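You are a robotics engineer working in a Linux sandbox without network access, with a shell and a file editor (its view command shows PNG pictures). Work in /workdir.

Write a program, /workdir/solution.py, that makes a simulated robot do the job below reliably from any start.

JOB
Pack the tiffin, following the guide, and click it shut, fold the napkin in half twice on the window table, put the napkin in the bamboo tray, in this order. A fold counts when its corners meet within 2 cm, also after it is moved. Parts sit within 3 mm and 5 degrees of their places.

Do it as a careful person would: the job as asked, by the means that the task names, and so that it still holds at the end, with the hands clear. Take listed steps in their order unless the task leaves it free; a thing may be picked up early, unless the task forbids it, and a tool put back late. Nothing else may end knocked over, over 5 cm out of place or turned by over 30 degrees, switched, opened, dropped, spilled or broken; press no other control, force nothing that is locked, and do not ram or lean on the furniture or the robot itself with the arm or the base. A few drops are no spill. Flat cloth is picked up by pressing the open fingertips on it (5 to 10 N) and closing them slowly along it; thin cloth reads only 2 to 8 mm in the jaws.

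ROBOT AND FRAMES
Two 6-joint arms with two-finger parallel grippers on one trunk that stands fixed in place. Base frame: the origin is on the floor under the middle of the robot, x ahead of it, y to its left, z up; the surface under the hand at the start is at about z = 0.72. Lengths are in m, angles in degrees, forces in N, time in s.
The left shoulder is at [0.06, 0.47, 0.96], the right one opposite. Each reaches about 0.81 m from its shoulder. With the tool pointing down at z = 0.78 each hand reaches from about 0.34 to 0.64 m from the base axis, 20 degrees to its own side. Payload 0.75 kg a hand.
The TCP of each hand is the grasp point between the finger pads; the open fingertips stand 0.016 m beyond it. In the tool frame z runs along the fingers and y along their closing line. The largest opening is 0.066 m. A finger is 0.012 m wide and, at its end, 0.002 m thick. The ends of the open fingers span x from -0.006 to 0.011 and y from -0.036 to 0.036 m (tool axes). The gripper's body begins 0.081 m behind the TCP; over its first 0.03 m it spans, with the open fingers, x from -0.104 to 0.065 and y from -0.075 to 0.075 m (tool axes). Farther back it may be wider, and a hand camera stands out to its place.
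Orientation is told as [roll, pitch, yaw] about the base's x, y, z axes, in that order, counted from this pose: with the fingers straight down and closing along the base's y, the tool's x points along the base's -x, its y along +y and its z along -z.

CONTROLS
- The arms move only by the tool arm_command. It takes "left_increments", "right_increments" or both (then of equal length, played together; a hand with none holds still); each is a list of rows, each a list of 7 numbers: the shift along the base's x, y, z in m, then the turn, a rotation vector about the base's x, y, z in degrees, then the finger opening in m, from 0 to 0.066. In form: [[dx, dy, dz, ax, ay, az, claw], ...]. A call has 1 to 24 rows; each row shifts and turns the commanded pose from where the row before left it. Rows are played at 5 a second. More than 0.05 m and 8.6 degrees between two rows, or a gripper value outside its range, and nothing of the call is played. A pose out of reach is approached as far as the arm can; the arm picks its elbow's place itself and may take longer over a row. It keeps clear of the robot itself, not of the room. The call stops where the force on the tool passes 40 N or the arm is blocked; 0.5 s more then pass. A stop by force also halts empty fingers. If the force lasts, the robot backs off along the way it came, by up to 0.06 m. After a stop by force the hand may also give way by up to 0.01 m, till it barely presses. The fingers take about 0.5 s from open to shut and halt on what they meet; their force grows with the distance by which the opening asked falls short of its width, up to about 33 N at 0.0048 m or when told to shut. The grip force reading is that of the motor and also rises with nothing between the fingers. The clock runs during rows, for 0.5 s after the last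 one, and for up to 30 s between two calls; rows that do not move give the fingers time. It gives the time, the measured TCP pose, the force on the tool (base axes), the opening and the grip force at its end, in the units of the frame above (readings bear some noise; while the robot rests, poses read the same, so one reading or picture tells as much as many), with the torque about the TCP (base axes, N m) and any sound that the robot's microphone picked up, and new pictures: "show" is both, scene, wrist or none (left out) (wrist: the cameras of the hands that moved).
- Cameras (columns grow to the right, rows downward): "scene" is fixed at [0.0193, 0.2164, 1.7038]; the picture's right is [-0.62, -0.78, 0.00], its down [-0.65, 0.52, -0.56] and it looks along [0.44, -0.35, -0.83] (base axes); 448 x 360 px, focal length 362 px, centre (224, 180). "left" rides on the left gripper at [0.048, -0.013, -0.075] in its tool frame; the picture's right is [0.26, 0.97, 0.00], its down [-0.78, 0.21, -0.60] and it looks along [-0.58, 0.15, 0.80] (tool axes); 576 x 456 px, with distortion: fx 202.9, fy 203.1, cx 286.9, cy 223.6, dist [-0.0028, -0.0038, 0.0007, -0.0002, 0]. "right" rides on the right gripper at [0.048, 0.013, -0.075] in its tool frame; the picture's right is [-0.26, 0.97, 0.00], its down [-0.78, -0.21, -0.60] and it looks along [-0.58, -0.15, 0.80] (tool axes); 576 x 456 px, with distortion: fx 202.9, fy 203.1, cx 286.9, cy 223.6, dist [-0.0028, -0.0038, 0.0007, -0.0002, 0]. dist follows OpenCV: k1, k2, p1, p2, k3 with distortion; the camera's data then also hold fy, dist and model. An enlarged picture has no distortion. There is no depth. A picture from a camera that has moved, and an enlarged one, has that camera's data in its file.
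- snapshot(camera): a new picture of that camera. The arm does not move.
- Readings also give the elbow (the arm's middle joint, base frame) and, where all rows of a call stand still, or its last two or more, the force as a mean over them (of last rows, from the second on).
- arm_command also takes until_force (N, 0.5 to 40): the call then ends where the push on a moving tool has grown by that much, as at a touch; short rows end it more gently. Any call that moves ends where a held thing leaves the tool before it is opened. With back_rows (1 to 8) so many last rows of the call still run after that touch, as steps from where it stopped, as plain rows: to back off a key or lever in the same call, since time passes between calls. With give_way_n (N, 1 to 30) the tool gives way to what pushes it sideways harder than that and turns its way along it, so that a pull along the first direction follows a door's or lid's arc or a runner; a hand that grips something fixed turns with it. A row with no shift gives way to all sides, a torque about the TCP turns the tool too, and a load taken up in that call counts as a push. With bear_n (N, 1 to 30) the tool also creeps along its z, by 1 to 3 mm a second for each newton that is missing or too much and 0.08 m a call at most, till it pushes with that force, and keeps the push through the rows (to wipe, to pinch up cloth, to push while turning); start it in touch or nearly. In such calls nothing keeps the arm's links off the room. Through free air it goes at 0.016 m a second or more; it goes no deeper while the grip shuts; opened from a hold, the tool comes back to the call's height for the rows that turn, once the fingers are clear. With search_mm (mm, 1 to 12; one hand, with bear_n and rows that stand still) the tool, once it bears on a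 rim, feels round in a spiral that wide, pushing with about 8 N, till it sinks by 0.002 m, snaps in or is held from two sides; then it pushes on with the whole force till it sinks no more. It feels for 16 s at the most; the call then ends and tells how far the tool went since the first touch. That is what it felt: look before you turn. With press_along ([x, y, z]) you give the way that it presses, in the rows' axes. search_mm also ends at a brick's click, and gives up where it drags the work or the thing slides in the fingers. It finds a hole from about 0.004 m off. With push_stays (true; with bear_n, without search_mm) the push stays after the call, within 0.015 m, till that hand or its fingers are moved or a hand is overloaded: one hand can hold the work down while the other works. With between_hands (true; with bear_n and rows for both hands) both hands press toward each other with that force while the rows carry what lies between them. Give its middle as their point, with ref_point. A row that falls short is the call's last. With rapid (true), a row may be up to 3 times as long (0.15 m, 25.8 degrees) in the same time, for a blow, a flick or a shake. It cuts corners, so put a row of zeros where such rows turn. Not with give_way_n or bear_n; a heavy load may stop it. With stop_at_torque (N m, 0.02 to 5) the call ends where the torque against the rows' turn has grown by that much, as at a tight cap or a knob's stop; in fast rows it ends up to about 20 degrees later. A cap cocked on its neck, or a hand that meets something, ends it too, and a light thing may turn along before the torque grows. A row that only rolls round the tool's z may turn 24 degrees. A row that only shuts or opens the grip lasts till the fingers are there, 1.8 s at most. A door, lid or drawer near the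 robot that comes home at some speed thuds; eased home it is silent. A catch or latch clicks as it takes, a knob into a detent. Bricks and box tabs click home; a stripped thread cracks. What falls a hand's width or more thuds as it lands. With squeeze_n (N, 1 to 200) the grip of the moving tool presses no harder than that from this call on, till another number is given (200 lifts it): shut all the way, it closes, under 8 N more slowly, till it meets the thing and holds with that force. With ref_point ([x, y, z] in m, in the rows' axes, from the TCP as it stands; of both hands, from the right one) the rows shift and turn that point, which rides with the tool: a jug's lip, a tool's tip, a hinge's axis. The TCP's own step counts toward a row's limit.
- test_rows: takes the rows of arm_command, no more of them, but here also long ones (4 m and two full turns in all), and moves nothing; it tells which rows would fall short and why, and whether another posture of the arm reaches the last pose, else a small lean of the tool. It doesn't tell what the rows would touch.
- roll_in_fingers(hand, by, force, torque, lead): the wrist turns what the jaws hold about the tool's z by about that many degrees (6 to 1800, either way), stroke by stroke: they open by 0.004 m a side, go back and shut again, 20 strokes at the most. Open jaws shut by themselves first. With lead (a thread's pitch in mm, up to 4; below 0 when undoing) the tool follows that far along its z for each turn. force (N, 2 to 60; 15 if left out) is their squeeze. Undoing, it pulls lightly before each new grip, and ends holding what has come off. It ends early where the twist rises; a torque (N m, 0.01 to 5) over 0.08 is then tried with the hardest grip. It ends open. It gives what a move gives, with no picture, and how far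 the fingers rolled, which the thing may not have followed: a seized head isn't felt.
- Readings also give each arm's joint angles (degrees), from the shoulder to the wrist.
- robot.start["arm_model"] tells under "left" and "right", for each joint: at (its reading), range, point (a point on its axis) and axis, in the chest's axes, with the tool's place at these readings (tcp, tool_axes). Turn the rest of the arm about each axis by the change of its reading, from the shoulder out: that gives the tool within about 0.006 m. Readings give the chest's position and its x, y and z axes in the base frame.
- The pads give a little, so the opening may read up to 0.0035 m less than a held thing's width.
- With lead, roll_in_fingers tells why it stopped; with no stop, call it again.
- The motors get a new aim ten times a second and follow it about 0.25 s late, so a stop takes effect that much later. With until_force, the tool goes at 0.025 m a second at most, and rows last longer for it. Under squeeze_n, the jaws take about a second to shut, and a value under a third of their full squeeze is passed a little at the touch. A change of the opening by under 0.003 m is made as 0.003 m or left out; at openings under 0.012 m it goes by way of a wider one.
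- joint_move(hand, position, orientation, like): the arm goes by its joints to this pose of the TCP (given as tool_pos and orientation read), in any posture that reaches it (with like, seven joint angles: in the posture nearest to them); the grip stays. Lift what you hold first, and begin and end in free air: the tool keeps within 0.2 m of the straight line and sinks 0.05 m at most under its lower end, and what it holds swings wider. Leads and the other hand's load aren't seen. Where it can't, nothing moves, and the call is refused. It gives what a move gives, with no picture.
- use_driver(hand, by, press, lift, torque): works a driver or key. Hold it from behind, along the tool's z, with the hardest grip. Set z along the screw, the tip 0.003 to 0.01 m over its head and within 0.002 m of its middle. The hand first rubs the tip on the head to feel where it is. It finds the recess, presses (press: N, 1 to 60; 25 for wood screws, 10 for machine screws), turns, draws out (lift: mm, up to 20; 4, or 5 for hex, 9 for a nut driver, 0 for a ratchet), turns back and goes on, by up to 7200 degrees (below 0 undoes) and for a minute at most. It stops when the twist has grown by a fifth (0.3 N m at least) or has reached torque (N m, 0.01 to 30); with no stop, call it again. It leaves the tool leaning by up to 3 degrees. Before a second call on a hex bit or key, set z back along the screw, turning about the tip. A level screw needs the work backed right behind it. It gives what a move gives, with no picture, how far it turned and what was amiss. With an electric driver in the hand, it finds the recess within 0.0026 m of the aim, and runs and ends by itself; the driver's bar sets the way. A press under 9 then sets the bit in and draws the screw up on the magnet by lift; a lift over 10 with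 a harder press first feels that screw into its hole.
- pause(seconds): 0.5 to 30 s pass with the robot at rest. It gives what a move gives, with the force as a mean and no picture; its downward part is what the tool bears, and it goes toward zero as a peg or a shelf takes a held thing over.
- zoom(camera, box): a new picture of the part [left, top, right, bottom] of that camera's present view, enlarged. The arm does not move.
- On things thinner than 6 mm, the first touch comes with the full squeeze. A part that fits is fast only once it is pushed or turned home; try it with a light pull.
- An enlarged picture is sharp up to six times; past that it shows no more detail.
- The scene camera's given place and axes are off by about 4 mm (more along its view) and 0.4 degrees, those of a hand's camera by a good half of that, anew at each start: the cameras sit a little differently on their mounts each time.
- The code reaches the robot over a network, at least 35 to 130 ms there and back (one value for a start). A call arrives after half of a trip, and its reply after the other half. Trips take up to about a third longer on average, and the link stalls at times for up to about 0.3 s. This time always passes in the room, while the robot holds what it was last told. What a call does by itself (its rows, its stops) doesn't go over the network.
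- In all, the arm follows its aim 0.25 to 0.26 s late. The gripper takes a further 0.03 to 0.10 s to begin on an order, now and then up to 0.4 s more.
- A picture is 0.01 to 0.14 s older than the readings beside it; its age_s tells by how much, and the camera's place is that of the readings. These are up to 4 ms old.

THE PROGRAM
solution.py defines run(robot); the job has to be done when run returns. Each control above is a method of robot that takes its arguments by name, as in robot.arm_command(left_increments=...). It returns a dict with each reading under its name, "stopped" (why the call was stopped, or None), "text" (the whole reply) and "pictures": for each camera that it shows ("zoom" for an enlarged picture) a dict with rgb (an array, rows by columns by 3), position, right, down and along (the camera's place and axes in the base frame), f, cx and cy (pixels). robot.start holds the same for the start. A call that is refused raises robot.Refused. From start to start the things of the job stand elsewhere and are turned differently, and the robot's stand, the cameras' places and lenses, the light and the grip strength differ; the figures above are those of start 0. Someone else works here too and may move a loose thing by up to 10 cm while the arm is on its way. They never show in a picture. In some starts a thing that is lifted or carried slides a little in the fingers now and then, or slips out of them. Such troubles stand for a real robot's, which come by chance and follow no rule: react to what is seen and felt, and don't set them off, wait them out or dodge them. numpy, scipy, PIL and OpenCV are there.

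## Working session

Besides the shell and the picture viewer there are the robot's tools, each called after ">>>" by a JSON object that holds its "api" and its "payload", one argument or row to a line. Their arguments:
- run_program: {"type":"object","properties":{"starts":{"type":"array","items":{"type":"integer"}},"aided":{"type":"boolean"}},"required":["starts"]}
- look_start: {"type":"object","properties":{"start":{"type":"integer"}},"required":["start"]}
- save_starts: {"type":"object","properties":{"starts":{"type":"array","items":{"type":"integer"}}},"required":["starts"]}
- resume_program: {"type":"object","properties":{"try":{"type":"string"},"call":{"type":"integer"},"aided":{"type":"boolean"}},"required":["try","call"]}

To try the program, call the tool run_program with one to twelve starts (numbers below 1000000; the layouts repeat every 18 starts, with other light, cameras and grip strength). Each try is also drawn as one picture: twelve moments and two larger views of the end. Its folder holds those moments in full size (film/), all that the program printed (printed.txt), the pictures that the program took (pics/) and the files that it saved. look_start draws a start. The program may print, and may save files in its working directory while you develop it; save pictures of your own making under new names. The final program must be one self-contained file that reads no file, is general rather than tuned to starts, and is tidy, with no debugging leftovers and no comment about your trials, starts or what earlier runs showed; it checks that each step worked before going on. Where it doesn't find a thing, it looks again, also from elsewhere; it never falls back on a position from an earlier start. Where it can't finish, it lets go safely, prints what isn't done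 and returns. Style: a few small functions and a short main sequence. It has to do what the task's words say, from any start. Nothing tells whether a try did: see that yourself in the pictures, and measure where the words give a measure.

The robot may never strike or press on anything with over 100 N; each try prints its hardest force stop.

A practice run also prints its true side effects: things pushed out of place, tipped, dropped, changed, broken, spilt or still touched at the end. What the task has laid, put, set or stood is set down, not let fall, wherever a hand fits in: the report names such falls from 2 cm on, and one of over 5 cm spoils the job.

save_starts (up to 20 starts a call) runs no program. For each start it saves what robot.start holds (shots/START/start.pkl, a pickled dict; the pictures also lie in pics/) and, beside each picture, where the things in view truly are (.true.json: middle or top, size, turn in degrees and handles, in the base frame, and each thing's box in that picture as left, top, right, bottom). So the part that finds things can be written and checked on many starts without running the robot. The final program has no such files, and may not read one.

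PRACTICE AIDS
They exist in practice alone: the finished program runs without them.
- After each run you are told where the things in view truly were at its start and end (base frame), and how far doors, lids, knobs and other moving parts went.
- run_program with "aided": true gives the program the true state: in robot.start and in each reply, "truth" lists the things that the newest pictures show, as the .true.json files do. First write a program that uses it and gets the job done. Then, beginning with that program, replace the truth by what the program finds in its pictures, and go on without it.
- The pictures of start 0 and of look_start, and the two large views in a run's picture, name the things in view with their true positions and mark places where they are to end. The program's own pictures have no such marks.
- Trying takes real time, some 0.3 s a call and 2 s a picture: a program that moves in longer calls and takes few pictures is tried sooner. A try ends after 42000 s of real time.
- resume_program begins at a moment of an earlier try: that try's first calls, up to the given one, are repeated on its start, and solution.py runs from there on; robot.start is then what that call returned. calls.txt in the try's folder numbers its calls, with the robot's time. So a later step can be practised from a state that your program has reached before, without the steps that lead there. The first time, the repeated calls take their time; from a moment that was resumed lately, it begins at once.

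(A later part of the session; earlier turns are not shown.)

View /workdir/a.png

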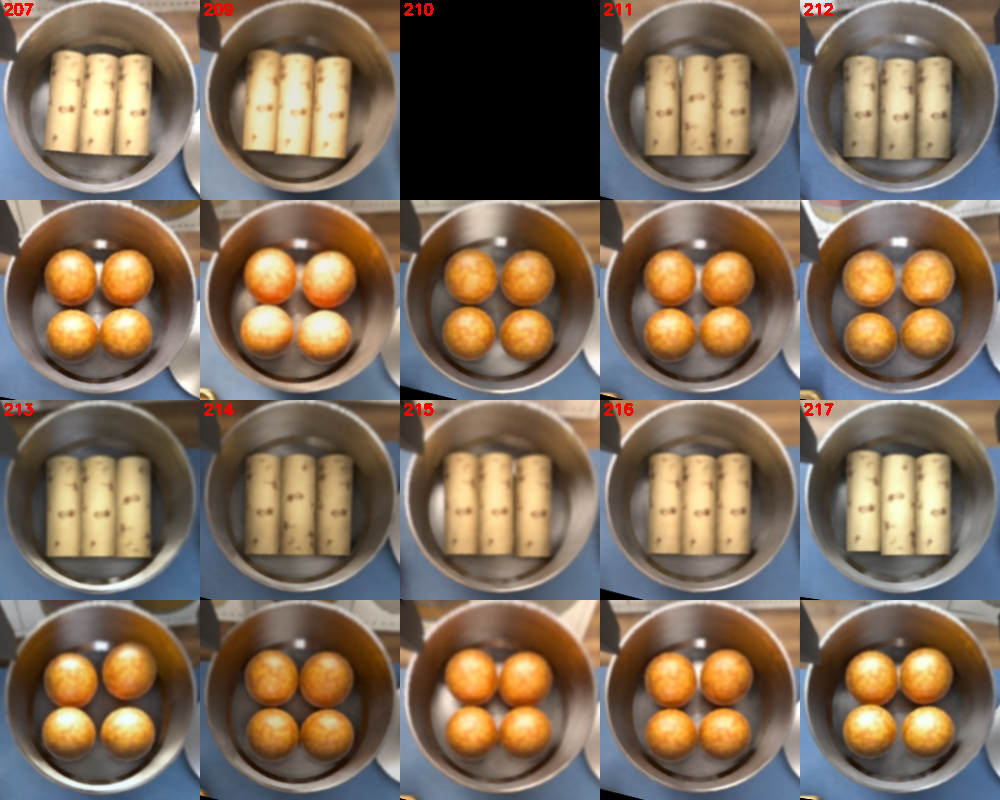

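```bash
cd /workdir; grep -h TIFFIN runs/162_*/printed.txt runs/171_*/printed.txt | sed 's/TIFFIN t=[0-9]* Y[^ ]* //; s/\(re\|gr\|li\)\[[^ ]* *//g; s/ro\[/[/g; s/la\[/[/g'; cat > an66.py <<'E'
exec(open('off.py').read())
import sys
def DEBUG(*a): pass
for folder in sys.argv[1:]:
    bench,V=final_bench(folder); y=bench.search('yellow tin',V,bench.board[:2]+[.02,.05],(.29,.45),[])[0]
    _,W=final_views(folder,slice(7,200),A=bench.arm); Rm=turn(bench.board[2]*UP); print(folder,len(W))
    for tk,z,kind,slots in (('red tin',.815,'roti',ROTI_SLOTS),('green tin',.861,'laddoo',LADDOO_SLOTS)):
        for v in W:
            tip=v.from_tool(TIP)
            if abs(tip[2]-z-.055)<.004 and gap(tip,y.pos)<.16:
                t=Thing(tk,at(tip,z)).fit([v],reach=.012); t.fit_rim(v)
                fs=[Thing(kind,t.pos+Rm@at(s,SHAPES[kind].height+FLOOR-t.shape.height),bench.board[2]).fit([v],reach=.005) for s in slots]
                if abs(wrap(bearing(-v.tool[:,0])-bearing(tip-bench.arm.shoulder)))<.03: print(' ',v.tag[:3],(t.pos[:2]*1e3).round(1),*[str(np.round(1e3*((f.pos-t.pos)@Rm)[:2],1).tolist()).replace(' ','') for f in fs if f.support>.3])
E
python3 an66.py runs/174_start213 runs/174_start212
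```

```text
[-1,22]y0 [1,-25]y0 [0,-1]y0 [-18,15] [20,-20] [-20,-21] [20,18] 
[-1,23]y0 [-1,0]y1 [0,-24]y0 [-23,17] [18,-22] [-20,-20] [19,18] 
[0,21]y0 [-1,-24]y0 [0,-1]y0 [-18,20] [18,-18] [-19,-19] [21,19] 
[-1,24]y3 [0,-22]y3 [0,0]y3 [20,23] [27,-20] [-21,-21]t157 [-17,21]t67 
[0,24]y0 [0,-25]y0 [-1,0]y0 [-18,20] [22,-19] [-18,-20] [20,18] 
[-1,23]y-2 [0,0]y-2 [0,-22]y-2 [-20,17]t1 [19,-23] [-19,-23] [17,15] 
[-1,26]y0 [-2,-22]y0 [0,0]y0 [-18,18] [19,-20] [20,20] [-19,-20] 
[1,24]y-2 [-2,-22]y-2 [1,1]y-2 [-18,21] [18,-17] [-20,-15] [21,21] 
[0,24]y0 [-2,-21]y0 [-1,1]y0 [-19,20] [21,-21] [-22,-17] [20,21] 
[0,26]y2 [-1,-21]y1 [0,3]y2 [-21,20] [19,-18] [-20,-18] [20,21] 
[0,25]y-1 [1,-21]y-1 [1,2]y-1 [-18,22] [21,-17] [-18,-16] [21,21] 
[0,25]y0 [1,-20]y0 [1,2]y0 [18,-19] [18,19] [-19,20] 
[-1,24]y-1 [0,-22]y-1 [-1,1]y-1 [-20,19] [19,-18] [-19,-18] [19,19] 
[-2,25]y0 [0,-25]y-1 [-3,2]y0 [-20,-22]t113 [19,-22] [-22,19] [19,20] 
[2,26]y0 [1,-21]y-1 [1,2]y-1 [22,20] [20,-17] [-22,-17] [-18,22] 
[0,25]y0 [-1,-24]y0 [-1,1]y0 [-20,20] [17,-19] [-20,-20] [17,21] 
[0,24]y1 [-1,1]y0 [-3,-22]y0 [-20,21] [21,-19] [-20,-19] [20,20] 
[-1,23]y1 [1,-22]y0 [-1,0]y0 [-20,20] [21,-19] [-21,-20] [19,20] 
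[-1,23]y1 [-2,-25]y1 [1,-2]y1 [21,18] [20,-19] [-20,-20]t113 [-17,20] 
[1,24]y-1 [-1,-26]y0 [0,-1]y0 [-20,-20]t157 [21,-20] [20,19] [-16,17] 
runs/174_start213 76
  066 [ 581.9 -413.5]
  126 [ 582.5 -412.8] [-0.6,24.1]
  179 [ 582.8 -413.4] [-0.7,24.3] [-1.2,-23.8]
  213 [ 583.  -413.2] [-1.1,24.0] [-1.7,-23.9]
  275 [ 585.  -411.9]
  288 [ 584.6 -412.9]
  342 [ 585.4 -413.1] [20.6,-22.0]
  390 [ 585.6 -412.6] [20.4,-21.9] [-19.8,16.7]
  430 [ 585.8 -412.1] [19.8,-22.5] [-19.0,19.3]
  479 [ 585.5 -412.6] [20.2,-22.3] [-18.8,19.7]
  525 [ 585.9 -412.4] [20.0,-22.5] [-19.0,19.5] [18.8,19.9]
  612 [ 585.4 -412.7] [19.3,-22.6] [-19.2,19.5] [18.9,19.7] [-17.6,-23.8]
  658 [ 582.2 -415. ] [24.0,-21.6] [-18.3,21.1] [18.4,19.4] [-15.8,-18.7]
  694 [ 582.6 -414.1] [25.2,-21.5] [-18.3,20.8] [18.3,19.3] [-18.6,-20.5]
  740 [ 581.2 -414.3]
runs/174_start212 72
  074 [ 584.3 -414. ]
  087 [ 584.7 -413.5]
  180 [ 585.1 -412.7] [-2.0,25.6] [-2.4,-24.9] [-2.1,0.5]
  217 [ 585.  -413.9] [-2.2,25.3] [-2.6,-24.8]
  262 [ 585.5 -413.1]
  275 [ 585.6 -412.3]
  321 [ 586.2 -412.8] [21.6,-20.3]
  369 [ 586.  -413.6] [21.8,-20.4] [-18.8,19.7]
  422 [ 586.  -412.8] [21.2,-20.3] [-18.7,19.7] [18.1,17.8]
  462 [ 587.1 -413.2] [19.5,-21.3] [-21.0,19.5] [17.2,21.4]
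  509 [ 586.3 -412.8] [19.3,-21.4] [-23.0,19.2] [19.2,20.0]
  552 [ 586.6 -412.6] [19.7,-21.5] [-22.7,19.1] [19.4,19.8] [-17.5,-19.5]
  595 [ 585.9 -412.3] [20.0,-20.2] [-22.8,19.2] [19.2,19.9] [-19.6,-20.1]
```

```bash
cd /workdir; cat > an67.py <<'E'
exec(open('off.py').read())
def clear(pose,others,opening=.043):
    p=pose[0]+hand_points(opening)[0]@pose[1].T; p=p[p[:,2]<.034]
    return .054-np.linalg.norm(p[:,:2],axis=1).max(), min(np.linalg.norm(p-o,axis=1).min() for o in others)-LADDOO_RADIUS
for P4 in ([(19.3,19.3),(19.3,-19.3),(-19.3,19.3)],[(-17.6,-23.8),(19.3,-22.6),(-19.2,19.5)],[(17,17),(21.2,-20.3),(-18.7,19.7)],[(25.2,-21.5),(18.3,19.3),(-18.6,-20.5)],[(23,23),(19.3,-19.3),(-19.3,19.3)],[(22,16.5),(19.3,-20.3),(-19.3,19.3)]):
    f,*o=[np.r_[p,0]/1e3 for p in P4]; b=bearing(f)
    print(P4[0],'now',np.round(1e3*np.array(clear(tip_pose(f-.002*UP,hand_pose(b,.26,b)),o)),1),end=' ')
    for lev in (0,.002):
        R=[(min(c:=clear(tip_pose(f+lev*UP+out*heading(b+d),hand_pose(b+d,lean,b)),o)),round(d,2),lean,out) for d in np.arange(-.3,.31,.05) for lean in (0,.1,.18,.26,.34) for out in (-.002,0,.002)]
        m=max(R); print('| lev',lev,'%.1f'%(m[0]*1e3),*m[1:],end=' ')
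    print()
E
python3 an67.py; python3 - <<'E'
import json
j=json.load(open('/workdir/shots/0/pics/000_scene.true.json')); j=j if isinstance(j,list) else j.get('things',list(j.values())[0])
print({o['name']:o.get('size') for o in j if isinstance(o,dict) and any(k in o['name'] for k in('roti','laddoo','tin'))})
E
```

```text
(19.3, 19.3) now [ 6.9 -2. ] | lev 0 1.9 -0.0 0.18 0.002 | lev 0.002 2.9 -0.0 0.18 0.002 
(-17.6, -23.8) now [ 5.2 -5.6] | lev 0 1.3 -0.2 0.26 0.002 | lev 0.002 2.5 -0.2 0.26 0.002 
(17, 17) now [ 9.2 -5.4] | lev 0 0.1 -0.0 0 0.002 | lev 0.002 0.9 -0.0 0 0.002 
(25.2, -21.5) now [2.5 2. ] | lev 0 3.0 -0.0 0.34 0.002 | lev 0.002 3.9 -0.0 0.34 0.002 
(23, 23) now [3.  2.5] | lev 0 3.5 -0.0 0.34 0.002 | lev 0.002 4.4 -0.0 0.34 0.002 
(22, 16.5) now [ 6.8 -4.6] | lev 0 1.8 0.1 0.18 0.002 | lev 0.002 2.8 0.1 0.18 0.002 
{'yellow rice tin': [0.112, 0.112, 0.046], 'roti roll': [0.023, 0.066, 0.02], 'laddoo sweet': [0.037, 0.037, 0.035], 'red tiffin tin': [0.112, 0.112, 0.046], 'green tiffin tin': [0.112, 0.112, 0.052]}
```

```bash
cd /workdir; cp src/60_tiffin.py old/60_tiffin_174.py; python3 - <<'E'
p='src/60_tiffin.py'; s=open(p).read()
def rep(a,b):
    global s
    assert s.count(a)==1,a
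    s=s.replace(a,b)
rep('''def plan_grasp(bench, thing, goal=None):''','''def inner_grasp(bench, food, tin):
    """The pose and opening to pinch a piece in a tin, with the fingers farthest from the wall and the other pieces."""
    opening, outward = GRIPS[food.kind].openings[-1], bearing(food.pos - tin.pos)
    if food.kind == "roti":
        return *tip_pose(food.pos, inner_pose(food, food.pos, food.yaw, tin)), opening

    def clearance(pose):
        points = pose[0] + hand_points(opening)[0] @ pose[1].T
        wall = RIM_LINE - max(gap(point, tin.pos) for point in points if point[2] < tin.pos[2] + 0.004)
        return min([wall] + [np.linalg.norm(points - other.pos, axis=1).min() - LADDOO_RADIUS for other in bench.contents(tin) if other is not food])

    poses = [tip_pose(food.pos + 0.002 * heading(yaw) + 0.001 * UP, hand_pose(yaw, lean, outward))
             for yaw in outward + np.linspace(-0.4, 0.4, 17) for lean in np.linspace(0.02, 0.34, 5)]
    return *max(poses, key=clearance), opening


def plan_grasp(bench, thing, goal=None):''')
rep("return *tip_pose(thing.pos + grip.level * UP, inner_pose(thing, thing.pos, thing.yaw, tin)), grip.openings[-1]","return inner_grasp(bench, thing, tin)")
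rep("def take(bench, thing, pos, rot, opening):","def take(bench, thing, pos, rot, opening, lift=0.04):")
rep("arm.nearest(pos + 0.04 * away(rot), rot)","arm.nearest(pos + lift * away(rot), rot)")
rep("arm.move(pos + max(drop, 0.003) * UP, rot, step=0.005, within=0.0008)","arm.move(pos + max(drop, min(clear, 0.003)) * UP, rot, step=0.005, within=0.0008)")
rep("    if drop < 0.003:\n","    if drop < min(clear, 0.003):\n")
rep("ROTI_SLOTS = [(0, 0.024, -0.004), (0, -0.024, -0.004), (0, 0, 0.011)]","ROTI_SLOTS = [(0, 0.0232, -0.004), (0, -0.0232, -0.004), (0, 0, 0.011)]")
rep("(0.0202 * x, 0.0202 * y, 0.002)","(0.0195 * x, 0.0195 * y, 0.002)")
a=s.index("def pack(bench"); b=s.index("def next_food")
s=s[:a]+'''def place(bench, food, tin, slot, spread=1.0):
    """Where a piece belongs in a tin, or a little farther out."""
    return tin.pos + turn(bench.board[2] * UP) @ at(spread * np.array(slot), food.shape.height + FLOOR - tin.shape.height)


def pack(bench, food, tin, slot):
    """Lay a roti or a laddoo at its place in a tin."""
    goal = place(bench, food, tin, slot, 1.025)
    hold = fetch(bench, food, goal, tin)
    goal = place(bench, food, tin, slot, 1.025)
    rot = inner_pose(food, goal, bench.board[2], tin)
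    travel(bench, *hold.pose(tin.pos + 0.055 * UP, rot))
    if not still_there(bench, tin):
        put_aside(bench)
        inspect(bench, tin)
        return False
    drop = np.clip(slot[2] + TIP[2] - hold.pos[2], 0, 0.015)
    set_down(bench, goal, rot, food.shape.height + food.shape.top, hold.grip.openings[-1], drop)
    inspect(bench, tin, food)
    return gap(food.pos, place(bench, food, tin, slot)) < 0.012


def arrange(bench, tin, slots):
    """Slide the piece that lies farthest from its place in a tin, if the fingers fit round it; tell whether all is well."""
    shifts = {food: at(place(bench, food, tin, slot) - food.pos, 0) for food, slot in slots.items() if food.tries < 3}
    spins = {food: (food.kind == "roti") * wrap(bench.board[2] - food.yaw, np.pi) for food in shifts}
    misses = {food: max(np.linalg.norm(shifts[food]), 0.04 * abs(spins[food])) for food in shifts}
    if max(misses.values(), default=0) < 0.002:
        return True
    food = max(misses, key=misses.get)
    food.tries += 1
    if bench.hold or take(bench, food, *inner_grasp(bench, food, tin), lift=0):
        set_down(bench, food.pos + shifts[food], turn(spins[food] * UP) @ bench.hold.upright, 0, GRIPS[food.kind].openings[-1], 0)
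    inspect(bench, tin, food)
    return False


'''+s[b:]
rep('''        for slot in slots:
            persist(pack, bench, next_food(bench, kind, tin), tin, slot)
''','''        packed = {}
        for slot in slots:
            packed[food := next_food(bench, kind, tin)] = slot
            persist(pack, bench, food, tin, slot)
            if any(slot[:2]):                                         # the middle roti leaves no room for a finger
                persist(arrange, bench, tin, packed)
''')
rep(", if the fingers fit round it; tell whether all is well.","; tell whether all lie well.")
rep('''    goal = place(bench, food, tin, slot, 1.025)
    hold = fetch(bench, food, goal, tin)
''','''    hold = fetch(bench, food, tin.pos, tin)
''')
rep('''    for thing in (tin, *foods):
        if not bench.confirm(thing, view):
            recover(bench, thing)
    tin.fit_rim(view)
    DEBUG("inspect", (tin, *foods))''','''    for thing in (tin, *(food for food in bench.contents(tin) if newest and food.kind == newest.kind)):
        if not bench.confirm(thing, view) and thing in (tin, newest):
            recover(bench, thing)
    tin.fit_rim(view)
    DEBUG("inspect", (tin, *bench.contents(tin)))''')
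rep('''def inspect(bench, tin, *foods):
    """Look straight down on a tin, and see where it and these things in it are."""''','''def inspect(bench, tin, newest=None):
    """Look straight down on a tin and see where it stands; given the piece last laid in it, also where all of them lie."""''')
rep("def persist(step, bench, thing, *place):","def persist(step, bench, thing, *where):")
rep("step(bench, thing, *place)","step(bench, thing, *where)")
s=s.replace("for thing in (tin, *(food for food in bench.contents(tin) if newest and food.kind == newest.kind)):","for thing in [tin] + (bench.contents(tin) if newest else []):")
open(p,'w').write(s)
E
cat > t74.py <<'E'
def run(robot):
    d=Dev(robot); L,R=d.L,d.R; tif_hooks(d); Z={}
    def errs(kind):
        y=np.array(d.true('red tin' if kind=='roti' else 'green tin')[0]['centre']); Rm=turn(D(d.true('blue board')[0]['yaw']+90)*UP)
        return [e[:2] for o in d.true(kind) if np.hypot(*(e:=(np.array(o['centre'])-y)@Rm)[:2])<.05]
    def quiet(tag,*a):
        if DRY: return
        if tag=='gripped' and a[0].thing.small: print('S' if a[0].thing.pos[2]>.77 else a[0].thing.kind[:2],end=''); Z['f']=a[0].thing
        if tag=='inspect' and 'f' in Z and Z['f'] in a[0]:
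            f=Z.pop('f'); seen=((f.pos-a[0][0].pos)@turn(d.board[2]*UP))[:2]; S=np.array(ROTI_SLOTS if f.kind=='roti' else LADDOO_SLOTS)[:,:2]; sl=min(S,key=lambda k:gap(k,seen)); E=errs(f.kind); t=min(E,key=lambda e:gap(e,seen))
            print(('%s=%s'%(mm(seen-sl),mm(t-sl))).replace(' ',''),end=' '); Z[f.kind]=mm([min(gap(e,k) for k in S) for e in E],1)
    globals().update(DEBUG=quiet)
    try:
        park(L); bench=stock(d) if DRY else take_stock(R)[0]; d.board=bench.board
        pack_tiffin(bench)
    except Trouble as e: print('TROUBLE',e)
    print('\n t=%.0f'%R.reply['t'],Z.get('roti'),Z.get('laddoo')); d.log=[]; d.save(); retire(R)
E
cat t_common.py t_h.py t_tif.py t74.py > t.py; ./build.sh t.py; DRY=1 python3 dry.py 10 2>&1 | tail -4 | cut -c1-300
```

```text
[re 31 w24 y-16 l0] [ro 18 w38 y92 l0] [ro 11 w38 y92 l0] [ro 14 w38 y-81 l0] [gr 28 w24 y-16 l0] [la 8 w54 y12 l17] [la 15 w54 y20 l17] [la 13 w54 y6 l17] [la 22 w54 y13 l17] [li 10 w45 y-16 l0] 
 t=336 None None
dry ok 339.4000000000006 239
```

```bash
cd /workdir; python3 - <<'E'
p='src/60_tiffin.py'; s=open(p).read()
a=s.index("def arrange(bench"); b=s.index("def next_food")
s=s[:a]+'''def arrange(bench, tin, slots):
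    """Tell whether the pieces in a tin lie at their places; if not, slide the worst one there."""
    shifts = {food: at(place(bench, food, tin, slot) - food.pos, 0) for food, slot in slots.items()}
    spins = {food: (food.kind == "roti") * wrap(bench.board[2] - food.yaw, np.pi) for food in slots}
    misses = {food: max(np.linalg.norm(shifts[food]), 0.04 * abs(spins[food])) for food in slots}
    astray = [food for food in slots if misses[food] > LEEWAY[min(food.tries, len(LEEWAY) - 1)]]
    if not astray:
        return True
    food = max(astray, key=misses.get)
    if misses[food] > LEEWAY[-1]:
        pack(bench, food, tin, slots[food])
    elif bench.hold or take(bench, food, *inner_grasp(bench, food, tin), lift=0):
        food.tries += 1
        set_down(bench, food.pos + shifts[food], turn(spins[food] * UP) @ bench.hold.upright, 0, GRIPS[food.kind].openings[-1], 0)
        inspect(bench, tin, food)
    else:
        inspect(bench, tin, food)
    return False


'''+s[b:]
s=s.replace("place(bench, food, tin, slot)) < 0.012","place(bench, food, tin, slot)) < LEEWAY[-1]")
s=s.replace("# How a tin feels for its seat","LEEWAY = (0.002, 0.0025, 0.003, 0.012)         # how far off a piece is left lying, by how often it has been slid\n# How a tin feels for its seat")
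s=s.replace('''    elif bench.hold or take(bench, food, *inner_grasp(bench, food, tin), lift=0):
        food.tries += 1
        set_down(bench, food.pos + shifts[food], turn(spins[food] * UP) @ bench.hold.upright, 0, GRIPS[food.kind].openings[-1], 0)
        inspect(bench, tin, food)
    else:
        inspect(bench, tin, food)
    return False
''','''        return False
    food.tries += 1
    if bench.hold or take(bench, food, *inner_grasp(bench, food, tin), lift=0):
        set_down(bench, food.pos + shifts[food], turn(spins[food] * UP) @ bench.hold.upright, 0, GRIPS[food.kind].openings[-1], 0)
    inspect(bench, tin, food)
    return False
''')
s=s.replace("    for _ in range(10):\n        try:\n            if step(","    for _ in range(14):\n        try:\n            if step(")
open(p,'w').write(s)
E
./build.sh t.py; cat > t75.py <<'E'
if DRY:
    _sd=set_down
    def set_down(b,goal,*a,**k):
        t=b.hold.thing; _sd(b,goal,*a,**k)
        if t.small and not t.tries: t.pos=t.pos+[.003,-.002,0]
E
cat t.py t75.py > tdry.py; ./build.sh tdry.py; for s in 10 9; do DRY=1 python3 dry.py $s 2>&1 | tail -4 | cut -c1-420; done; ./build.sh t.py
```

```text
  File "solution.py", line 1239, in arrange
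    if bench.hold or take(bench, food, *inner_grasp(bench, food, tin), lift=0):
                     ~~~~^^^^^^^^^^^^^^^^^^^^^^^^^^^^^^^^^^^^^^^^^^^^^^^^^^^^^
TypeError: stock.<locals>.tk() got an unexpected keyword argument 'lift'
  File "solution.py", line 1239, in arrange
    if bench.hold or take(bench, food, *inner_grasp(bench, food, tin), lift=0):
                     ~~~~^^^^^^^^^^^^^^^^^^^^^^^^^^^^^^^^^^^^^^^^^^^^^^^^^^^^^
TypeError: stock.<locals>.tk() got an unexpected keyword argument 'lift'
```

```bash
cd /workdir; sed -i 's/def tk(B,t,p,r,w):/def tk(B,t,p,r,w,**k):/; s/return inner2(B,t,p,r,w)/return inner2(B,t,p,r,w,**k)/' t_tif.py; cat t_common.py t_h.py t_tif.py t74.py > t.py; cat t.py t75.py > tdry.py; ./build.sh tdry.py; for s in 9; do DRY=1 python3 dry.py $s 2>&1 | tail -4 | cut -c1-520; done; ./build.sh t.py
```

```text
[re 31 w24 y0 l0] [ro 18 w38 y94 l0] [ro -34 w30 y0 l4] [ro 8 w38 y80 l0] [ro -34 w30 y0 l4] [ro 14 w38 y89 l0] [gr 28 w24 y-18 l0] [la 13 w54 y18 l17] [la -23 w43 y-43 l19] [la 14 w54 y-1 l17] [la -28 w43 y133 l19] [la 22 w54 y18 l17] [la -27 w43 y43 l14] [la 10 w54 y29 l45] [la -27 w43 y-133 l10] [li 6 w45 y-72 l0] 
 t=418 None None
dry ok 421.0000000000003 286
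```

>>> {"api": "run_program", "payload": {
  "starts": [212,213,217,207,53,56],
  "aided": true
}}

```text
start 212: the program ran to its end; ended at 721 s after 675 calls; force stops 0; side effects: none; picture: runs/175_start212/film.png
truly, at the start (base frame, m): yellow rice tin middle [0.58, -0.415, 0.752], turned -90.0 degrees; roti roll middle [0.344, -0.415, 0.739], turned 0.0 degrees; roti roll middle [0.401, -0.389, 0.739], turned -39.0 degrees; roti roll middle [0.464, -0.415, 0.739], turned 0.0 degrees; laddoo sweet middle [0.551, -0.205, 0.747], turned -90.0 degrees; laddoo sweet middle [0.551, -0.28, 0.747], turned -90.0 degrees; laddoo sweet middle [0.622, -0.187, 0.747], turned -172.0 degrees; laddoo sweet middle [0.607, -0.252, 0.747], turned 122.0 degrees; red tiffin tin middle [0.385, -0.552, 0.752], turned -90.0 degrees; green tiffin tin middle [0.47, -0.678, 0.755], turned -90.0 degrees; tiffin lid middle [0.57, -0.565, 0.744], turned -90.0 degrees; napkin middle [0.516, 0.141, 0.72], its own corners [[0.357, 0.246, 0.721], [0.407, -0.009, 0.721], [0.666, 0.039, 0.721], [0.615, 0.294, 0.722]], 100% lying open; window table top [0.655, -0.4, 0.72], turned -90.0 degrees; tray top [0.417, -0.242, 0.733], turned -90.0 degrees; bamboo tray middle [0.417, -0.242, 0.739], turned -90.0 degrees; blue board middle [0.485, -0.44, 0.724], turned -90.0 degrees
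truly, at the end (base frame, m): yellow rice tin middle [0.59, -0.417, 0.752], turned -90.0 degrees; roti roll middle [0.59, -0.44, 0.783], turned -90.0 degrees; laddoo sweet middle [0.61, -0.439, 0.831], turned -149.0 degrees; red tiffin tin middle [0.59, -0.417, 0.792], turned -94.0 degrees; green tiffin tin middle [0.59, -0.417, 0.835], turned -92.0 degrees; tiffin lid middle [0.59, -0.417, 0.871], turned -94.0 degrees; napkin middle [0.516, 0.141, 0.72], its own corners [[0.357, 0.246, 0.721], [0.407, -0.009, 0.721], [0.666, 0.039, 0.721], [0.615, 0.294, 0.722]], 100% lying open; window table top [0.655, -0.4, 0.72], turned -90.0 degrees; tray top [0.417, -0.242, 0.733], turned -90.0 degrees; bamboo tray middle [0.417, -0.242, 0.739], turned -90.0 degrees; blue board middle [0.485, -0.44, 0.724], turned -90.0 degrees
ro[1,1]=[0,1] ro[-2,-1]=[-2,-1] S[1,3]=[1,3] S[-1,0]=[-1,0] ro[0,0]=[-1,0] la[0,0]=[0,-1] la[1,-2]=[-1,-2] S[1,0]=[0,0] la[-2,-2]=[-1,-2] S[-1,-2]=[0,-2] la[1,-1]=[0,-1]   !! t=603.5 ['stopped in row 5 (right hand): the held thing left the tool; the commanded pose is now the measured one']
lid: stopped in row 5 (right hand): the held thing left the tool; the commanded pose is now the measured one; trying again
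  !! t=637.4 ['heard: thud', 'stopped in row 10 (right hand): the held thing left the tool; the commanded pose is now the measured one']
lid: stopped in row 10 (right hand): the held thing left the tool; the commanded pose is now the measured one; trying again

 t=718 [0.2, 1.0, 1.0] [0.7, 0.7, 0.7, 1.6]

start 213: the program ran to its end; ended at 534 s after 446 calls; force stops 0; side effects: none; picture: runs/175_start213/film.png
truly, at the start (base frame, m): yellow rice tin middle [0.58, -0.415, 0.752], turned -90.0 degrees; roti roll middle [0.344, -0.415, 0.739], turned 0.0 degrees; roti roll middle [0.404, -0.443, 0.739], turned 84.0 degrees; roti roll middle [0.464, -0.415, 0.739], turned 0.0 degrees; laddoo sweet middle [0.631, -0.101, 0.737], turned -37.0 degrees; laddoo sweet middle [0.551, -0.28, 0.747], turned -90.0 degrees; laddoo sweet middle [0.547, -0.199, 0.747], turned -94.0 degrees; laddoo sweet middle [0.606, -0.213, 0.747], turned -109.0 degrees; red tiffin tin middle [0.385, -0.552, 0.752], turned -90.0 degrees; green tiffin tin middle [0.47, -0.678, 0.755], turned -90.0 degrees; tiffin lid middle [0.57, -0.565, 0.744], turned -90.0 degrees; napkin middle [0.506, 0.154, 0.72], its own corners [[0.379, 0.297, 0.721], [0.364, 0.037, 0.721], [0.626, 0.018, 0.721], [0.641, 0.277, 0.722]], 100% lying open; tray top [0.41, -0.215, 0.733], turned 88.0 degrees; bamboo tray middle [0.41, -0.215, 0.739], turned 88.0 degrees; blue board middle [0.485, -0.44, 0.724], turned -90.0 degrees
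truly, at the end (base frame, m): yellow rice tin middle [0.582, -0.41, 0.752], turned -90.0 degrees; roti roll middle [0.584, -0.386, 0.783], turned -90.0 degrees; laddoo sweet middle [0.563, -0.43, 0.83], turned 163.0 degrees; laddoo sweet middle [0.601, -0.429, 0.831], turned -88.0 degrees; red tiffin tin middle [0.582, -0.41, 0.792], turned -89.0 degrees; green tiffin tin middle [0.582, -0.41, 0.835], turned -91.0 degrees; tiffin lid middle [0.582, -0.41, 0.871], turned -90.0 degrees; napkin middle [0.506, 0.154, 0.72], its own corners [[0.379, 0.297, 0.721], [0.364, 0.037, 0.721], [0.626, 0.018, 0.721], [0.641, 0.277, 0.722]], 100% lying open; tray top [0.41, -0.215, 0.733], turned 88.0 degrees; bamboo tray middle [0.41, -0.215, 0.739], turned 88.0 degrees; blue board middle [0.485, -0.44, 0.724], turned -90.0 degrees
ro[2,0]=[2,0] ro[0,1]=[1,1] ro[-1,0]=[1,1] la[0,0]=[1,-1] la[0,0]=[-1,0] la[0,0]=[1,0] la[0,-1]=[0,-2] 
 t=531 [2.0, 1.6, 1.4] [1.6, 1.6, 0.7, 0.7]

start 217: the program ran to its end; ended at 629 s after 567 calls; force stops 0; side effects: none; picture: runs/175_start217/film.png
truly, at the start (base frame, m): yellow rice tin middle [0.578, -0.411, 0.752], turned -90.0 degrees; roti roll middle [0.342, -0.412, 0.739], turned 0.0 degrees; roti roll middle [0.402, -0.412, 0.739], turned 0.0 degrees; roti roll middle [0.455, -0.423, 0.739], turned 15.0 degrees; laddoo sweet middle [0.549, -0.202, 0.747], turned -90.0 degrees; laddoo sweet middle [0.549, -0.277, 0.747], turned -90.0 degrees; laddoo sweet middle [0.625, -0.17, 0.747], turned -158.0 degrees; laddoo sweet middle [0.641, -0.254, 0.747], turned -134.0 degrees; red tiffin tin middle [0.383, -0.549, 0.752], turned -90.0 degrees; green tiffin tin middle [0.469, -0.675, 0.755], turned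 -90.0 degrees; tiffin lid middle [0.568, -0.562, 0.744], turned -90.0 degrees; napkin middle [0.452, 0.172, 0.72], its own corners [[0.339, 0.326, 0.721], [0.299, 0.069, 0.721], [0.558, 0.025, 0.721], [0.598, 0.282, 0.722]], 100% lying open; tray top [0.415, -0.239, 0.733], turned -90.0 degrees; blue board middle [0.483, -0.437, 0.724], turned -90.0 degrees; bamboo tray middle [0.415, -0.239, 0.739], turned -90.0 degrees
truly, at the end (base frame, m): yellow rice tin middle [0.58, -0.408, 0.752], turned -91.0 degrees; roti roll middle [0.581, -0.385, 0.783], turned -89.0 degrees; roti roll middle [0.579, -0.431, 0.783], turned -89.0 degrees; roti roll middle [0.579, -0.408, 0.783], turned 91.0 degrees; red tiffin tin middle [0.58, -0.408, 0.792], turned -85.0 degrees; green tiffin tin middle [0.58, -0.408, 0.835], turned -86.0 degrees; tiffin lid middle [0.58, -0.408, 0.871], turned -90.0 degrees; napkin middle [0.452, 0.172, 0.72], its own corners [[0.339, 0.326, 0.721], [0.299, 0.069, 0.721], [0.558, 0.025, 0.721], [0.598, 0.282, 0.722]], 100% lying open; tray top [0.415, -0.239, 0.733], turned -90.0 degrees; bamboo tray middle [0.415, -0.239, 0.739], turned -90.0 degrees; blue board middle [0.483, -0.437, 0.724], turned -90.0 degrees
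ro[2,0]=[1,-1] ro[0,-1]=[0,0] S[1,-2]=[1,-2] ro[0,0]=[-1,-1] la[2,1]=[2,1] S[-1,0]=[0,0] la[2,-3]=[1,-4] S[1,1]=[1,1] la[0,-1]=[0,-1] la[1,0]=[1,0]   !! t=567.4 ['heard: thud', 'stopped in row 5 (right hand): the held thing left the tool; the commanded pose is now the measured one']
lid: stopped in row 5 (right hand): the held thing left the tool; the commanded pose is now the measured one; trying again

 t=626 [1.6, 1.3, 1.4] [1.6, 0.7, 0.7, 0.7]

start 207: the program ran to its end; ended at 886 s after 789 calls; force stops 0; side effects: none; picture: runs/175_start207/film.png
truly, at the start (base frame, m): yellow rice tin middle [0.588, -0.419, 0.752], turned 166.0 degrees; roti roll middle [0.339, -0.383, 0.739], turned 4.0 degrees; roti roll middle [0.42, -0.393, 0.739], turned -10.0 degrees; roti roll middle [0.466, -0.408, 0.739], turned 0.0 degrees; laddoo sweet middle [0.704, -0.14, 0.736], turned 84.0 degrees; laddoo sweet middle [0.553, -0.273, 0.747], turned -90.0 degrees; laddoo sweet middle [0.622, -0.199, 0.747], turned -90.0 degrees; laddoo sweet middle [0.64, -0.269, 0.747], turned -55.0 degrees; red tiffin tin middle [0.385, -0.544, 0.752], turned -90.0 degrees; green tiffin tin middle [0.47, -0.671, 0.755], turned -90.0 degrees; tiffin lid middle [0.57, -0.559, 0.744], turned -90.0 degrees; napkin middle [0.445, 0.154, 0.72], its own corners [[0.348, 0.318, 0.721], [0.282, 0.067, 0.721], [0.536, -0.003, 0.721], [0.601, 0.249, 0.722]], 100% lying open; window table top [0.655, -0.4, 0.72], turned -90.0 degrees; tray top [0.419, -0.235, 0.733], turned -90.0 degrees; bamboo tray middle [0.419, -0.235, 0.739], turned -90.0 degrees; blue board middle [0.486, -0.433, 0.724], turned -90.0 degrees
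truly, at the end (base frame, m): yellow rice tin middle [0.586, -0.428, 0.752], turned 166.0 degrees; roti roll middle [0.586, -0.406, 0.783], turned -90.0 degrees; roti roll middle [0.585, -0.452, 0.783], turned -91.0 degrees; laddoo sweet middle [0.56, -0.443, 0.829], turned -73.0 degrees; laddoo sweet middle [0.602, -0.448, 0.831], turned -153.0 degrees; laddoo sweet middle [0.607, -0.409, 0.831], turned -61.0 degrees; red tiffin tin middle [0.586, -0.428, 0.792], turned -90.0 degrees; green tiffin tin middle [0.586, -0.428, 0.835], turned -85.0 degrees; tiffin lid middle [0.586, -0.428, 0.871], turned -90.0 degrees; napkin middle [0.445, 0.154, 0.72], its own corners [[0.348, 0.318, 0.721], [0.282, 0.067, 0.721], [0.536, -0.003, 0.721], [0.601, 0.249, 0.722]], 100% lying open; window table top [0.655, -0.4, 0.72], turned -90.0 degrees; tray top [0.42, -0.235, 0.733], turned -90.0 degrees; bamboo tray middle [0.42, -0.235, 0.739], turned -90.0 degrees; blue board middle [0.486, -0.433, 0.724], turned -90.0 degrees
ro[1,-1]=[0,0] ro[0,-1]=[-1,-1] ro[-1,0]=[1,-1] la[0,1]=[1,0] la[4,0]=[3,-1] S[0,0]=[-1,0] la[1,-1]=[2,-2] la[-2,-1]=[-3,-1] S[3,-1]=[1,-1] S[0,3]=[-1,3] S[-2,2]=[-2,2] S[3,1]=[1,1] S[-1,0]=[-1,0] S[-2,-1]=[-1,0] S[1,2]=[0,3] 
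 t=883 [1.6, 1.3, 1.4] [2.5, 2.5, 2.1, 2.5]

start 53: the program ran to its end; ended at 587 s after 504 calls; force stops 0; side effects: none; picture: runs/175_start53/film.png
truly, at the start (base frame, m): yellow rice tin middle [0.53, -0.465, 0.752], turned -90.0 degrees; roti roll middle [0.294, -0.465, 0.739], turned 0.0 degrees; roti roll middle [0.354, -0.465, 0.739], turned 0.0 degrees; roti roll middle [0.414, -0.465, 0.739], turned 0.0 degrees; laddoo sweet middle [0.501, -0.255, 0.747], turned -90.0 degrees; laddoo sweet middle [0.497, -0.363, 0.747], turned 170.0 degrees; laddoo sweet middle [0.578, -0.21, 0.747], turned 98.0 degrees; laddoo sweet middle [0.572, -0.277, 0.747], turned 101.0 degrees; red tiffin tin middle [0.335, -0.602, 0.752], turned -90.0 degrees; green tiffin tin middle [0.42, -0.728, 0.755], turned -90.0 degrees; tiffin lid middle [0.52, -0.615, 0.744], turned -90.0 degrees; napkin middle [0.355, 0.082, 0.72], its own corners [[0.226, 0.223, 0.721], [0.214, -0.037, 0.721], [0.477, -0.052, 0.721], [0.488, 0.207, 0.722]], 100% lying open; window table top [0.605, -0.45, 0.72], turned -90.0 degrees; tray top [0.367, -0.292, 0.733], turned -90.0 degrees; bamboo tray middle [0.367, -0.292, 0.739], turned -90.0 degrees; blue board middle [0.435, -0.49, 0.724], turned -90.0 degrees
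truly, at the end (base frame, m): yellow rice tin middle [0.536, -0.465, 0.752], turned -89.0 degrees; roti roll middle [0.538, -0.488, 0.783], turned -89.0 degrees; roti roll middle [0.538, -0.466, 0.783], turned -89.0 degrees; laddoo sweet middle [0.519, -0.443, 0.831], turned 31.0 degrees; red tiffin tin middle [0.536, -0.465, 0.792], turned -87.0 degrees; green tiffin tin middle [0.536, -0.465, 0.835], turned -87.0 degrees; tiffin lid middle [0.536, -0.465, 0.871], turned -90.0 degrees; napkin middle [0.355, 0.082, 0.72], its own corners [[0.226, 0.223, 0.721], [0.214, -0.037, 0.721], [0.477, -0.052, 0.721], [0.488, 0.207, 0.722]], 100% lying open; tray top [0.367, -0.292, 0.733], turned -90.0 degrees; bamboo tray middle [0.367, -0.292, 0.739], turned -90.0 degrees; blue board middle [0.435, -0.49, 0.724], turned -90.0 degrees
ro[0,0]=[0,0] ro[0,-1]=[1,-1] ro[0,3]=[1,-1] la[0,4]=[0,5] S[0,1]=[0,1] la[2,-3]=[1,-2] S[0,1]=[-1,2] la[2,-1]=[2,1] la[1,0]=[0,1] 
 t=584 [1.0, 1.3, 1.4] [1.6, 0.7, 0.7, 1.6]

start 56: the program ran to its end; ended at 556 s after 497 calls; force stops 0; side effects: none; picture: runs/175_start56/film.png
truly, at the start (base frame, m): yellow rice tin middle [0.575, -0.418, 0.752], turned -91.0 degrees; roti roll middle [0.344, -0.376, 0.739], turned 93.0 degrees; roti roll middle [0.358, -0.438, 0.739], turned -47.0 degrees; roti roll middle [0.462, -0.429, 0.739], turned -76.0 degrees; laddoo sweet middle [0.642, -0.199, 0.747], turned -9.0 degrees; laddoo sweet middle [0.55, -0.282, 0.747], turned -91.0 degrees; laddoo sweet middle [0.647, -0.094, 0.736], turned -139.0 degrees; laddoo sweet middle [0.645, -0.27, 0.747], turned 7.0 degrees; red tiffin tin middle [0.377, -0.55, 0.752], turned -91.0 degrees; green tiffin tin middle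 [0.459, -0.678, 0.755], turned -91.0 degrees; tiffin lid middle [0.561, -0.568, 0.744], turned -91.0 degrees; napkin middle [0.445, 0.134, 0.72], its own corners [[0.276, 0.224, 0.721], [0.351, -0.025, 0.721], [0.604, 0.047, 0.721], [0.529, 0.296, 0.722]], 100% lying open; tray top [0.417, -0.241, 0.733], turned -91.0 degrees; bamboo tray middle [0.417, -0.241, 0.739], turned -91.0 degrees; blue board middle [0.48, -0.441, 0.724], turned -91.0 degrees
truly, at the end (base frame, m): yellow rice tin middle [0.578, -0.415, 0.752], turned -91.0 degrees; roti roll middle [0.579, -0.391, 0.783], turned 89.0 degrees; roti roll middle [0.576, -0.437, 0.783], turned -92.0 degrees; roti roll middle [0.576, -0.414, 0.783], turned -91.0 degrees; laddoo sweet middle [0.556, -0.434, 0.829], turned 49.0 degrees; red tiffin tin middle [0.578, -0.415, 0.792], turned -89.0 degrees; green tiffin tin middle [0.578, -0.415, 0.835], turned -89.0 degrees; tiffin lid middle [0.578, -0.415, 0.871], turned -91.0 degrees; napkin middle [0.445, 0.134, 0.72], its own corners [[0.276, 0.224, 0.721], [0.351, -0.025, 0.721], [0.604, 0.047, 0.721], [0.529, 0.296, 0.722]], 100% lying open; tray top [0.417, -0.241, 0.733], turned -91.0 degrees; bamboo tray middle [0.417, -0.241, 0.739], turned -91.0 degrees; blue board middle [0.48, -0.441, 0.724], turned -91.0 degrees
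ro[1,1]=[1,1] ro[-1,0]=[-2,0] ro[0,0]=[-2,-1] la[1,-1]=[0,-1] la[1,0]=[0,0] la[0,-1]=[-1,-1] la[-1,-4]=[-1,-4] S[-1,-1]=[-1,-1] 
 t=553 [1.0, 2.4, 2.2] [1.2, 1.4, 1.4, 1.2]
```

```bash
cd /workdir; cat > t76.py <<'E'
if DRY:
    _sd=set_down
    def set_down(b,goal,rot,*a,**k):
        h=b.hold
        if h.thing.kind=='laddoo': print('\nTILT',round(np.degrees(np.arccos(min(1,(rot@h.rot)[2,2])))),'aside' if goal[2]<.8 else '')
        _sd(b,goal,rot,*a,**k)
E
cat t.py t76.py > tdry.py; ./build.sh tdry.py; for s in $(seq 0 17); do echo -n "$s: "; DRY=1 python3 dry.py $s 2>&1 | grep 'TILT\|TROUBLE\|Error' | sed 's/TILT//' | tr '\n' ' '; echo -n "| "; done; ./build.sh t.py
```

```text
0:  2   8   2  IndexError: list index out of range | 1:  2   2   2   2  | 2:  16   2   2   19  | 3:  16   2   8   2  | 4:  2   2   2   2  | 5:  8   2   2   2  | 6:  2   2   2   2  | 7:  2   2   2   2  | 8:  2   2   2   2  | 9:  2   2   2   31  | 10:  2   2   2   2  | 11:  2   2   2   2  | 12:  2   2   2   2  | 13:  2   2   2   2  | 14:  2   2   2   2  | 15:  2   2   2   14  | 16:  2   8   2   2  | 17:  14   2   2   2  | 
```

```bash
cd /workdir; python3 - <<'E'
p='src/60_tiffin.py'; s=open(p).read()
def rep(a,b):
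    global s
    assert s.count(a)==1,a
    s=s.replace(a,b)
rep('''lean: the best lean of the hand;
''','''lean: the best lean of the hand;
# tilt: how far the hand may differ from that if the thing is to stand level at its goal;
''')
rep("squeeze lean play","squeeze lean tilt play")
rep("(0.001, 0.008), 200, 0, (","(0.001, 0.008), 200, 0, 1, (")
rep("(0.014, 0.030), 200, 0, (","(0.014, 0.030), 200, 0, 1, (")
rep("(0.014, 0.027), 8, 0, (","(0.014, 0.027), 8, 0, 0.25, (")
rep("8, 0.26, (","8, 0.26, 0.15, (")
rep('''    leans = np.arange(0, 0.25 if goal is not None and thing.kind == "roti" else 0.95, 0.1)
    for yaw, wall, lean in product(yaws, {grip.wall, -grip.wall}, leans):''','''    for yaw, wall, lean in product(yaws, {grip.wall, -grip.wall}, np.arange(0, 0.95, 0.1)):''')
rep("                      for opening in grip.openings]","                      for opening in grip.openings if goal is None or tilt < grip.tilt]")
rep('''    for spot in free_spots(bench, hold.thing)[0]:
        goal''','''    for spot, spin in product(free_spots(bench, hold.thing)[0], (0, 0.8, -0.8)):
        goal''')
rep("wrap(bearing(goal - shoulder) - bearing(hold.thing.pos - shoulder))","wrap(spin + bearing(goal - shoulder) - bearing(hold.thing.pos - shoulder))")
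rep('''        rot = hand_pose(bearing(goal - shoulder)) if hold.thing.kind == "laddoo" else rot
''','')
open(p,'w').write(s)
E
sed -i "s/'aside' if goal\[2\]<.8 else ''/'aside%s l%d'%(mm(goal[:2]),np.degrees(np.arccos(min(1,-rot[2,2])))) if goal[2]<.8 else ''/" t76.py; cat t.py t76.py > tdry.py; ./build.sh tdry.py; for s in 2 3 9 15 17 5 16; do echo -n "$s: "; DRY=1 python3 dry.py $s 2>&1 | grep -o 'TILT.*\|TROUBLE.*\|.*Error.*\|\[la[^]]*\]' | sed 's/TILT//' | tr '\n' ' '; echo; done
```

```text
2: [la 4 w54 y-73 l17]  2  [la 14 w54 y-11 l17]  2  [la 9 w54 y26 l17]  2  TROUBLE the laddoo is not to be found 
3: [la 6 w54 y-108 l22]  8  [la 16 w54 y18 l17]  2  [la 9 w54 y-72 l22]  8  [la 16 w54 y17 l17]  2  
9: [la 13 w54 y18 l17]  2  [la 14 w54 y-1 l17]  2  [la 22 w54 y18 l17]  2  TROUBLE the laddoo is not to be found 
15: [la 5 w54 y-72 l17]  2  [la 12 w54 y32 l17]  2  [la 22 w54 y16 l17]  2  TROUBLE the laddoo is not to be found 
17: [la 5 w43 y-64 l22]  8  [la 15 w54 y18 l17]  2  [la 15 w54 y10 l17]  2  [la 22 w54 y25 l17]  2  
5: [la 5 w54 y-36 l22]  8  [la 20 w54 y20 l17]  2  [la 11 w54 y18 l17]  2  [la 5 w54 y-22 l17]  2  
16: [la 9 w54 y18 l17]  2  [la 6 w54 y-98 l22]  8  [la 22 w54 y26 l17]  2  [la 8 w54 y27 l17]  2  
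```

```bash
cd /workdir; echo "    recover=lambda *a:None" >> t76.py; cat t.py t76.py > tdry.py; ./build.sh tdry.py; for s in 2 9 15; do echo -n "$s: "; DRY=1 python3 dry.py $s 2>&1 | grep -o 'TILT.*\|TROUBLE.*\|.*Error.*\|\[la[^]]*\]' | sed 's/TILT//' | tr '\n' ' '; echo; done
python3 - <<'E'
s=open('t74.py').read()
s=s.replace("        if tag=='inspect' and 'f' in Z","""        if tag=='gripped' and a[0].thing.kind=='lid': Z['lid']=1
        if 'lid' in Z and tag in('held','over','down','open','press'):
            d.T=[o for o in d.T if 'laddoo' not in o['name']]; d.look(); E=errs('laddoo'); d.scene(); E=max(E,errs('laddoo'),key=len); S=np.array(LADDOO_SLOTS)[:,:2]
            msg=''.join('%d%s'%(i,mm(e-k)) for i,k in enumerate(S) for e in E if gap(e,k)<.015).replace(' ','')
            if msg and msg!=Z.get('msg'): print(tag,msg,end=' '); Z['msg']=msg
        if tag=='inspect' and 'f' in Z""")
open('t74.py','w').write(s)
E
cat t_common.py t_h.py t_tif.py t74.py > t.py; ./build.sh t.py
```

```text
2: [la 4 w54 y-73 l17]  2  [la 14 w54 y-11 l17]  2  [la 9 w54 y26 l17]  2  [la 11 w54 y22 l34]  0 aside[600, -192] l34 [la 22 w54 y17 l17]  2  
9: [la 13 w54 y18 l17]  2  [la 14 w54 y-1 l17]  2  [la 22 w54 y18 l17]  2  [la 10 w54 y29 l45]  0 aside[602, -202] l45 [la 22 w54 y38 l17]  2  
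15: [la 5 w54 y-72 l17]  2  [la 12 w54 y32 l17]  2  [la 22 w54 y16 l17]  2  [la 11 w54 y34 l28]  0 aside[602, -209] l28 [la 22 w54 y27 l17]  2  
```

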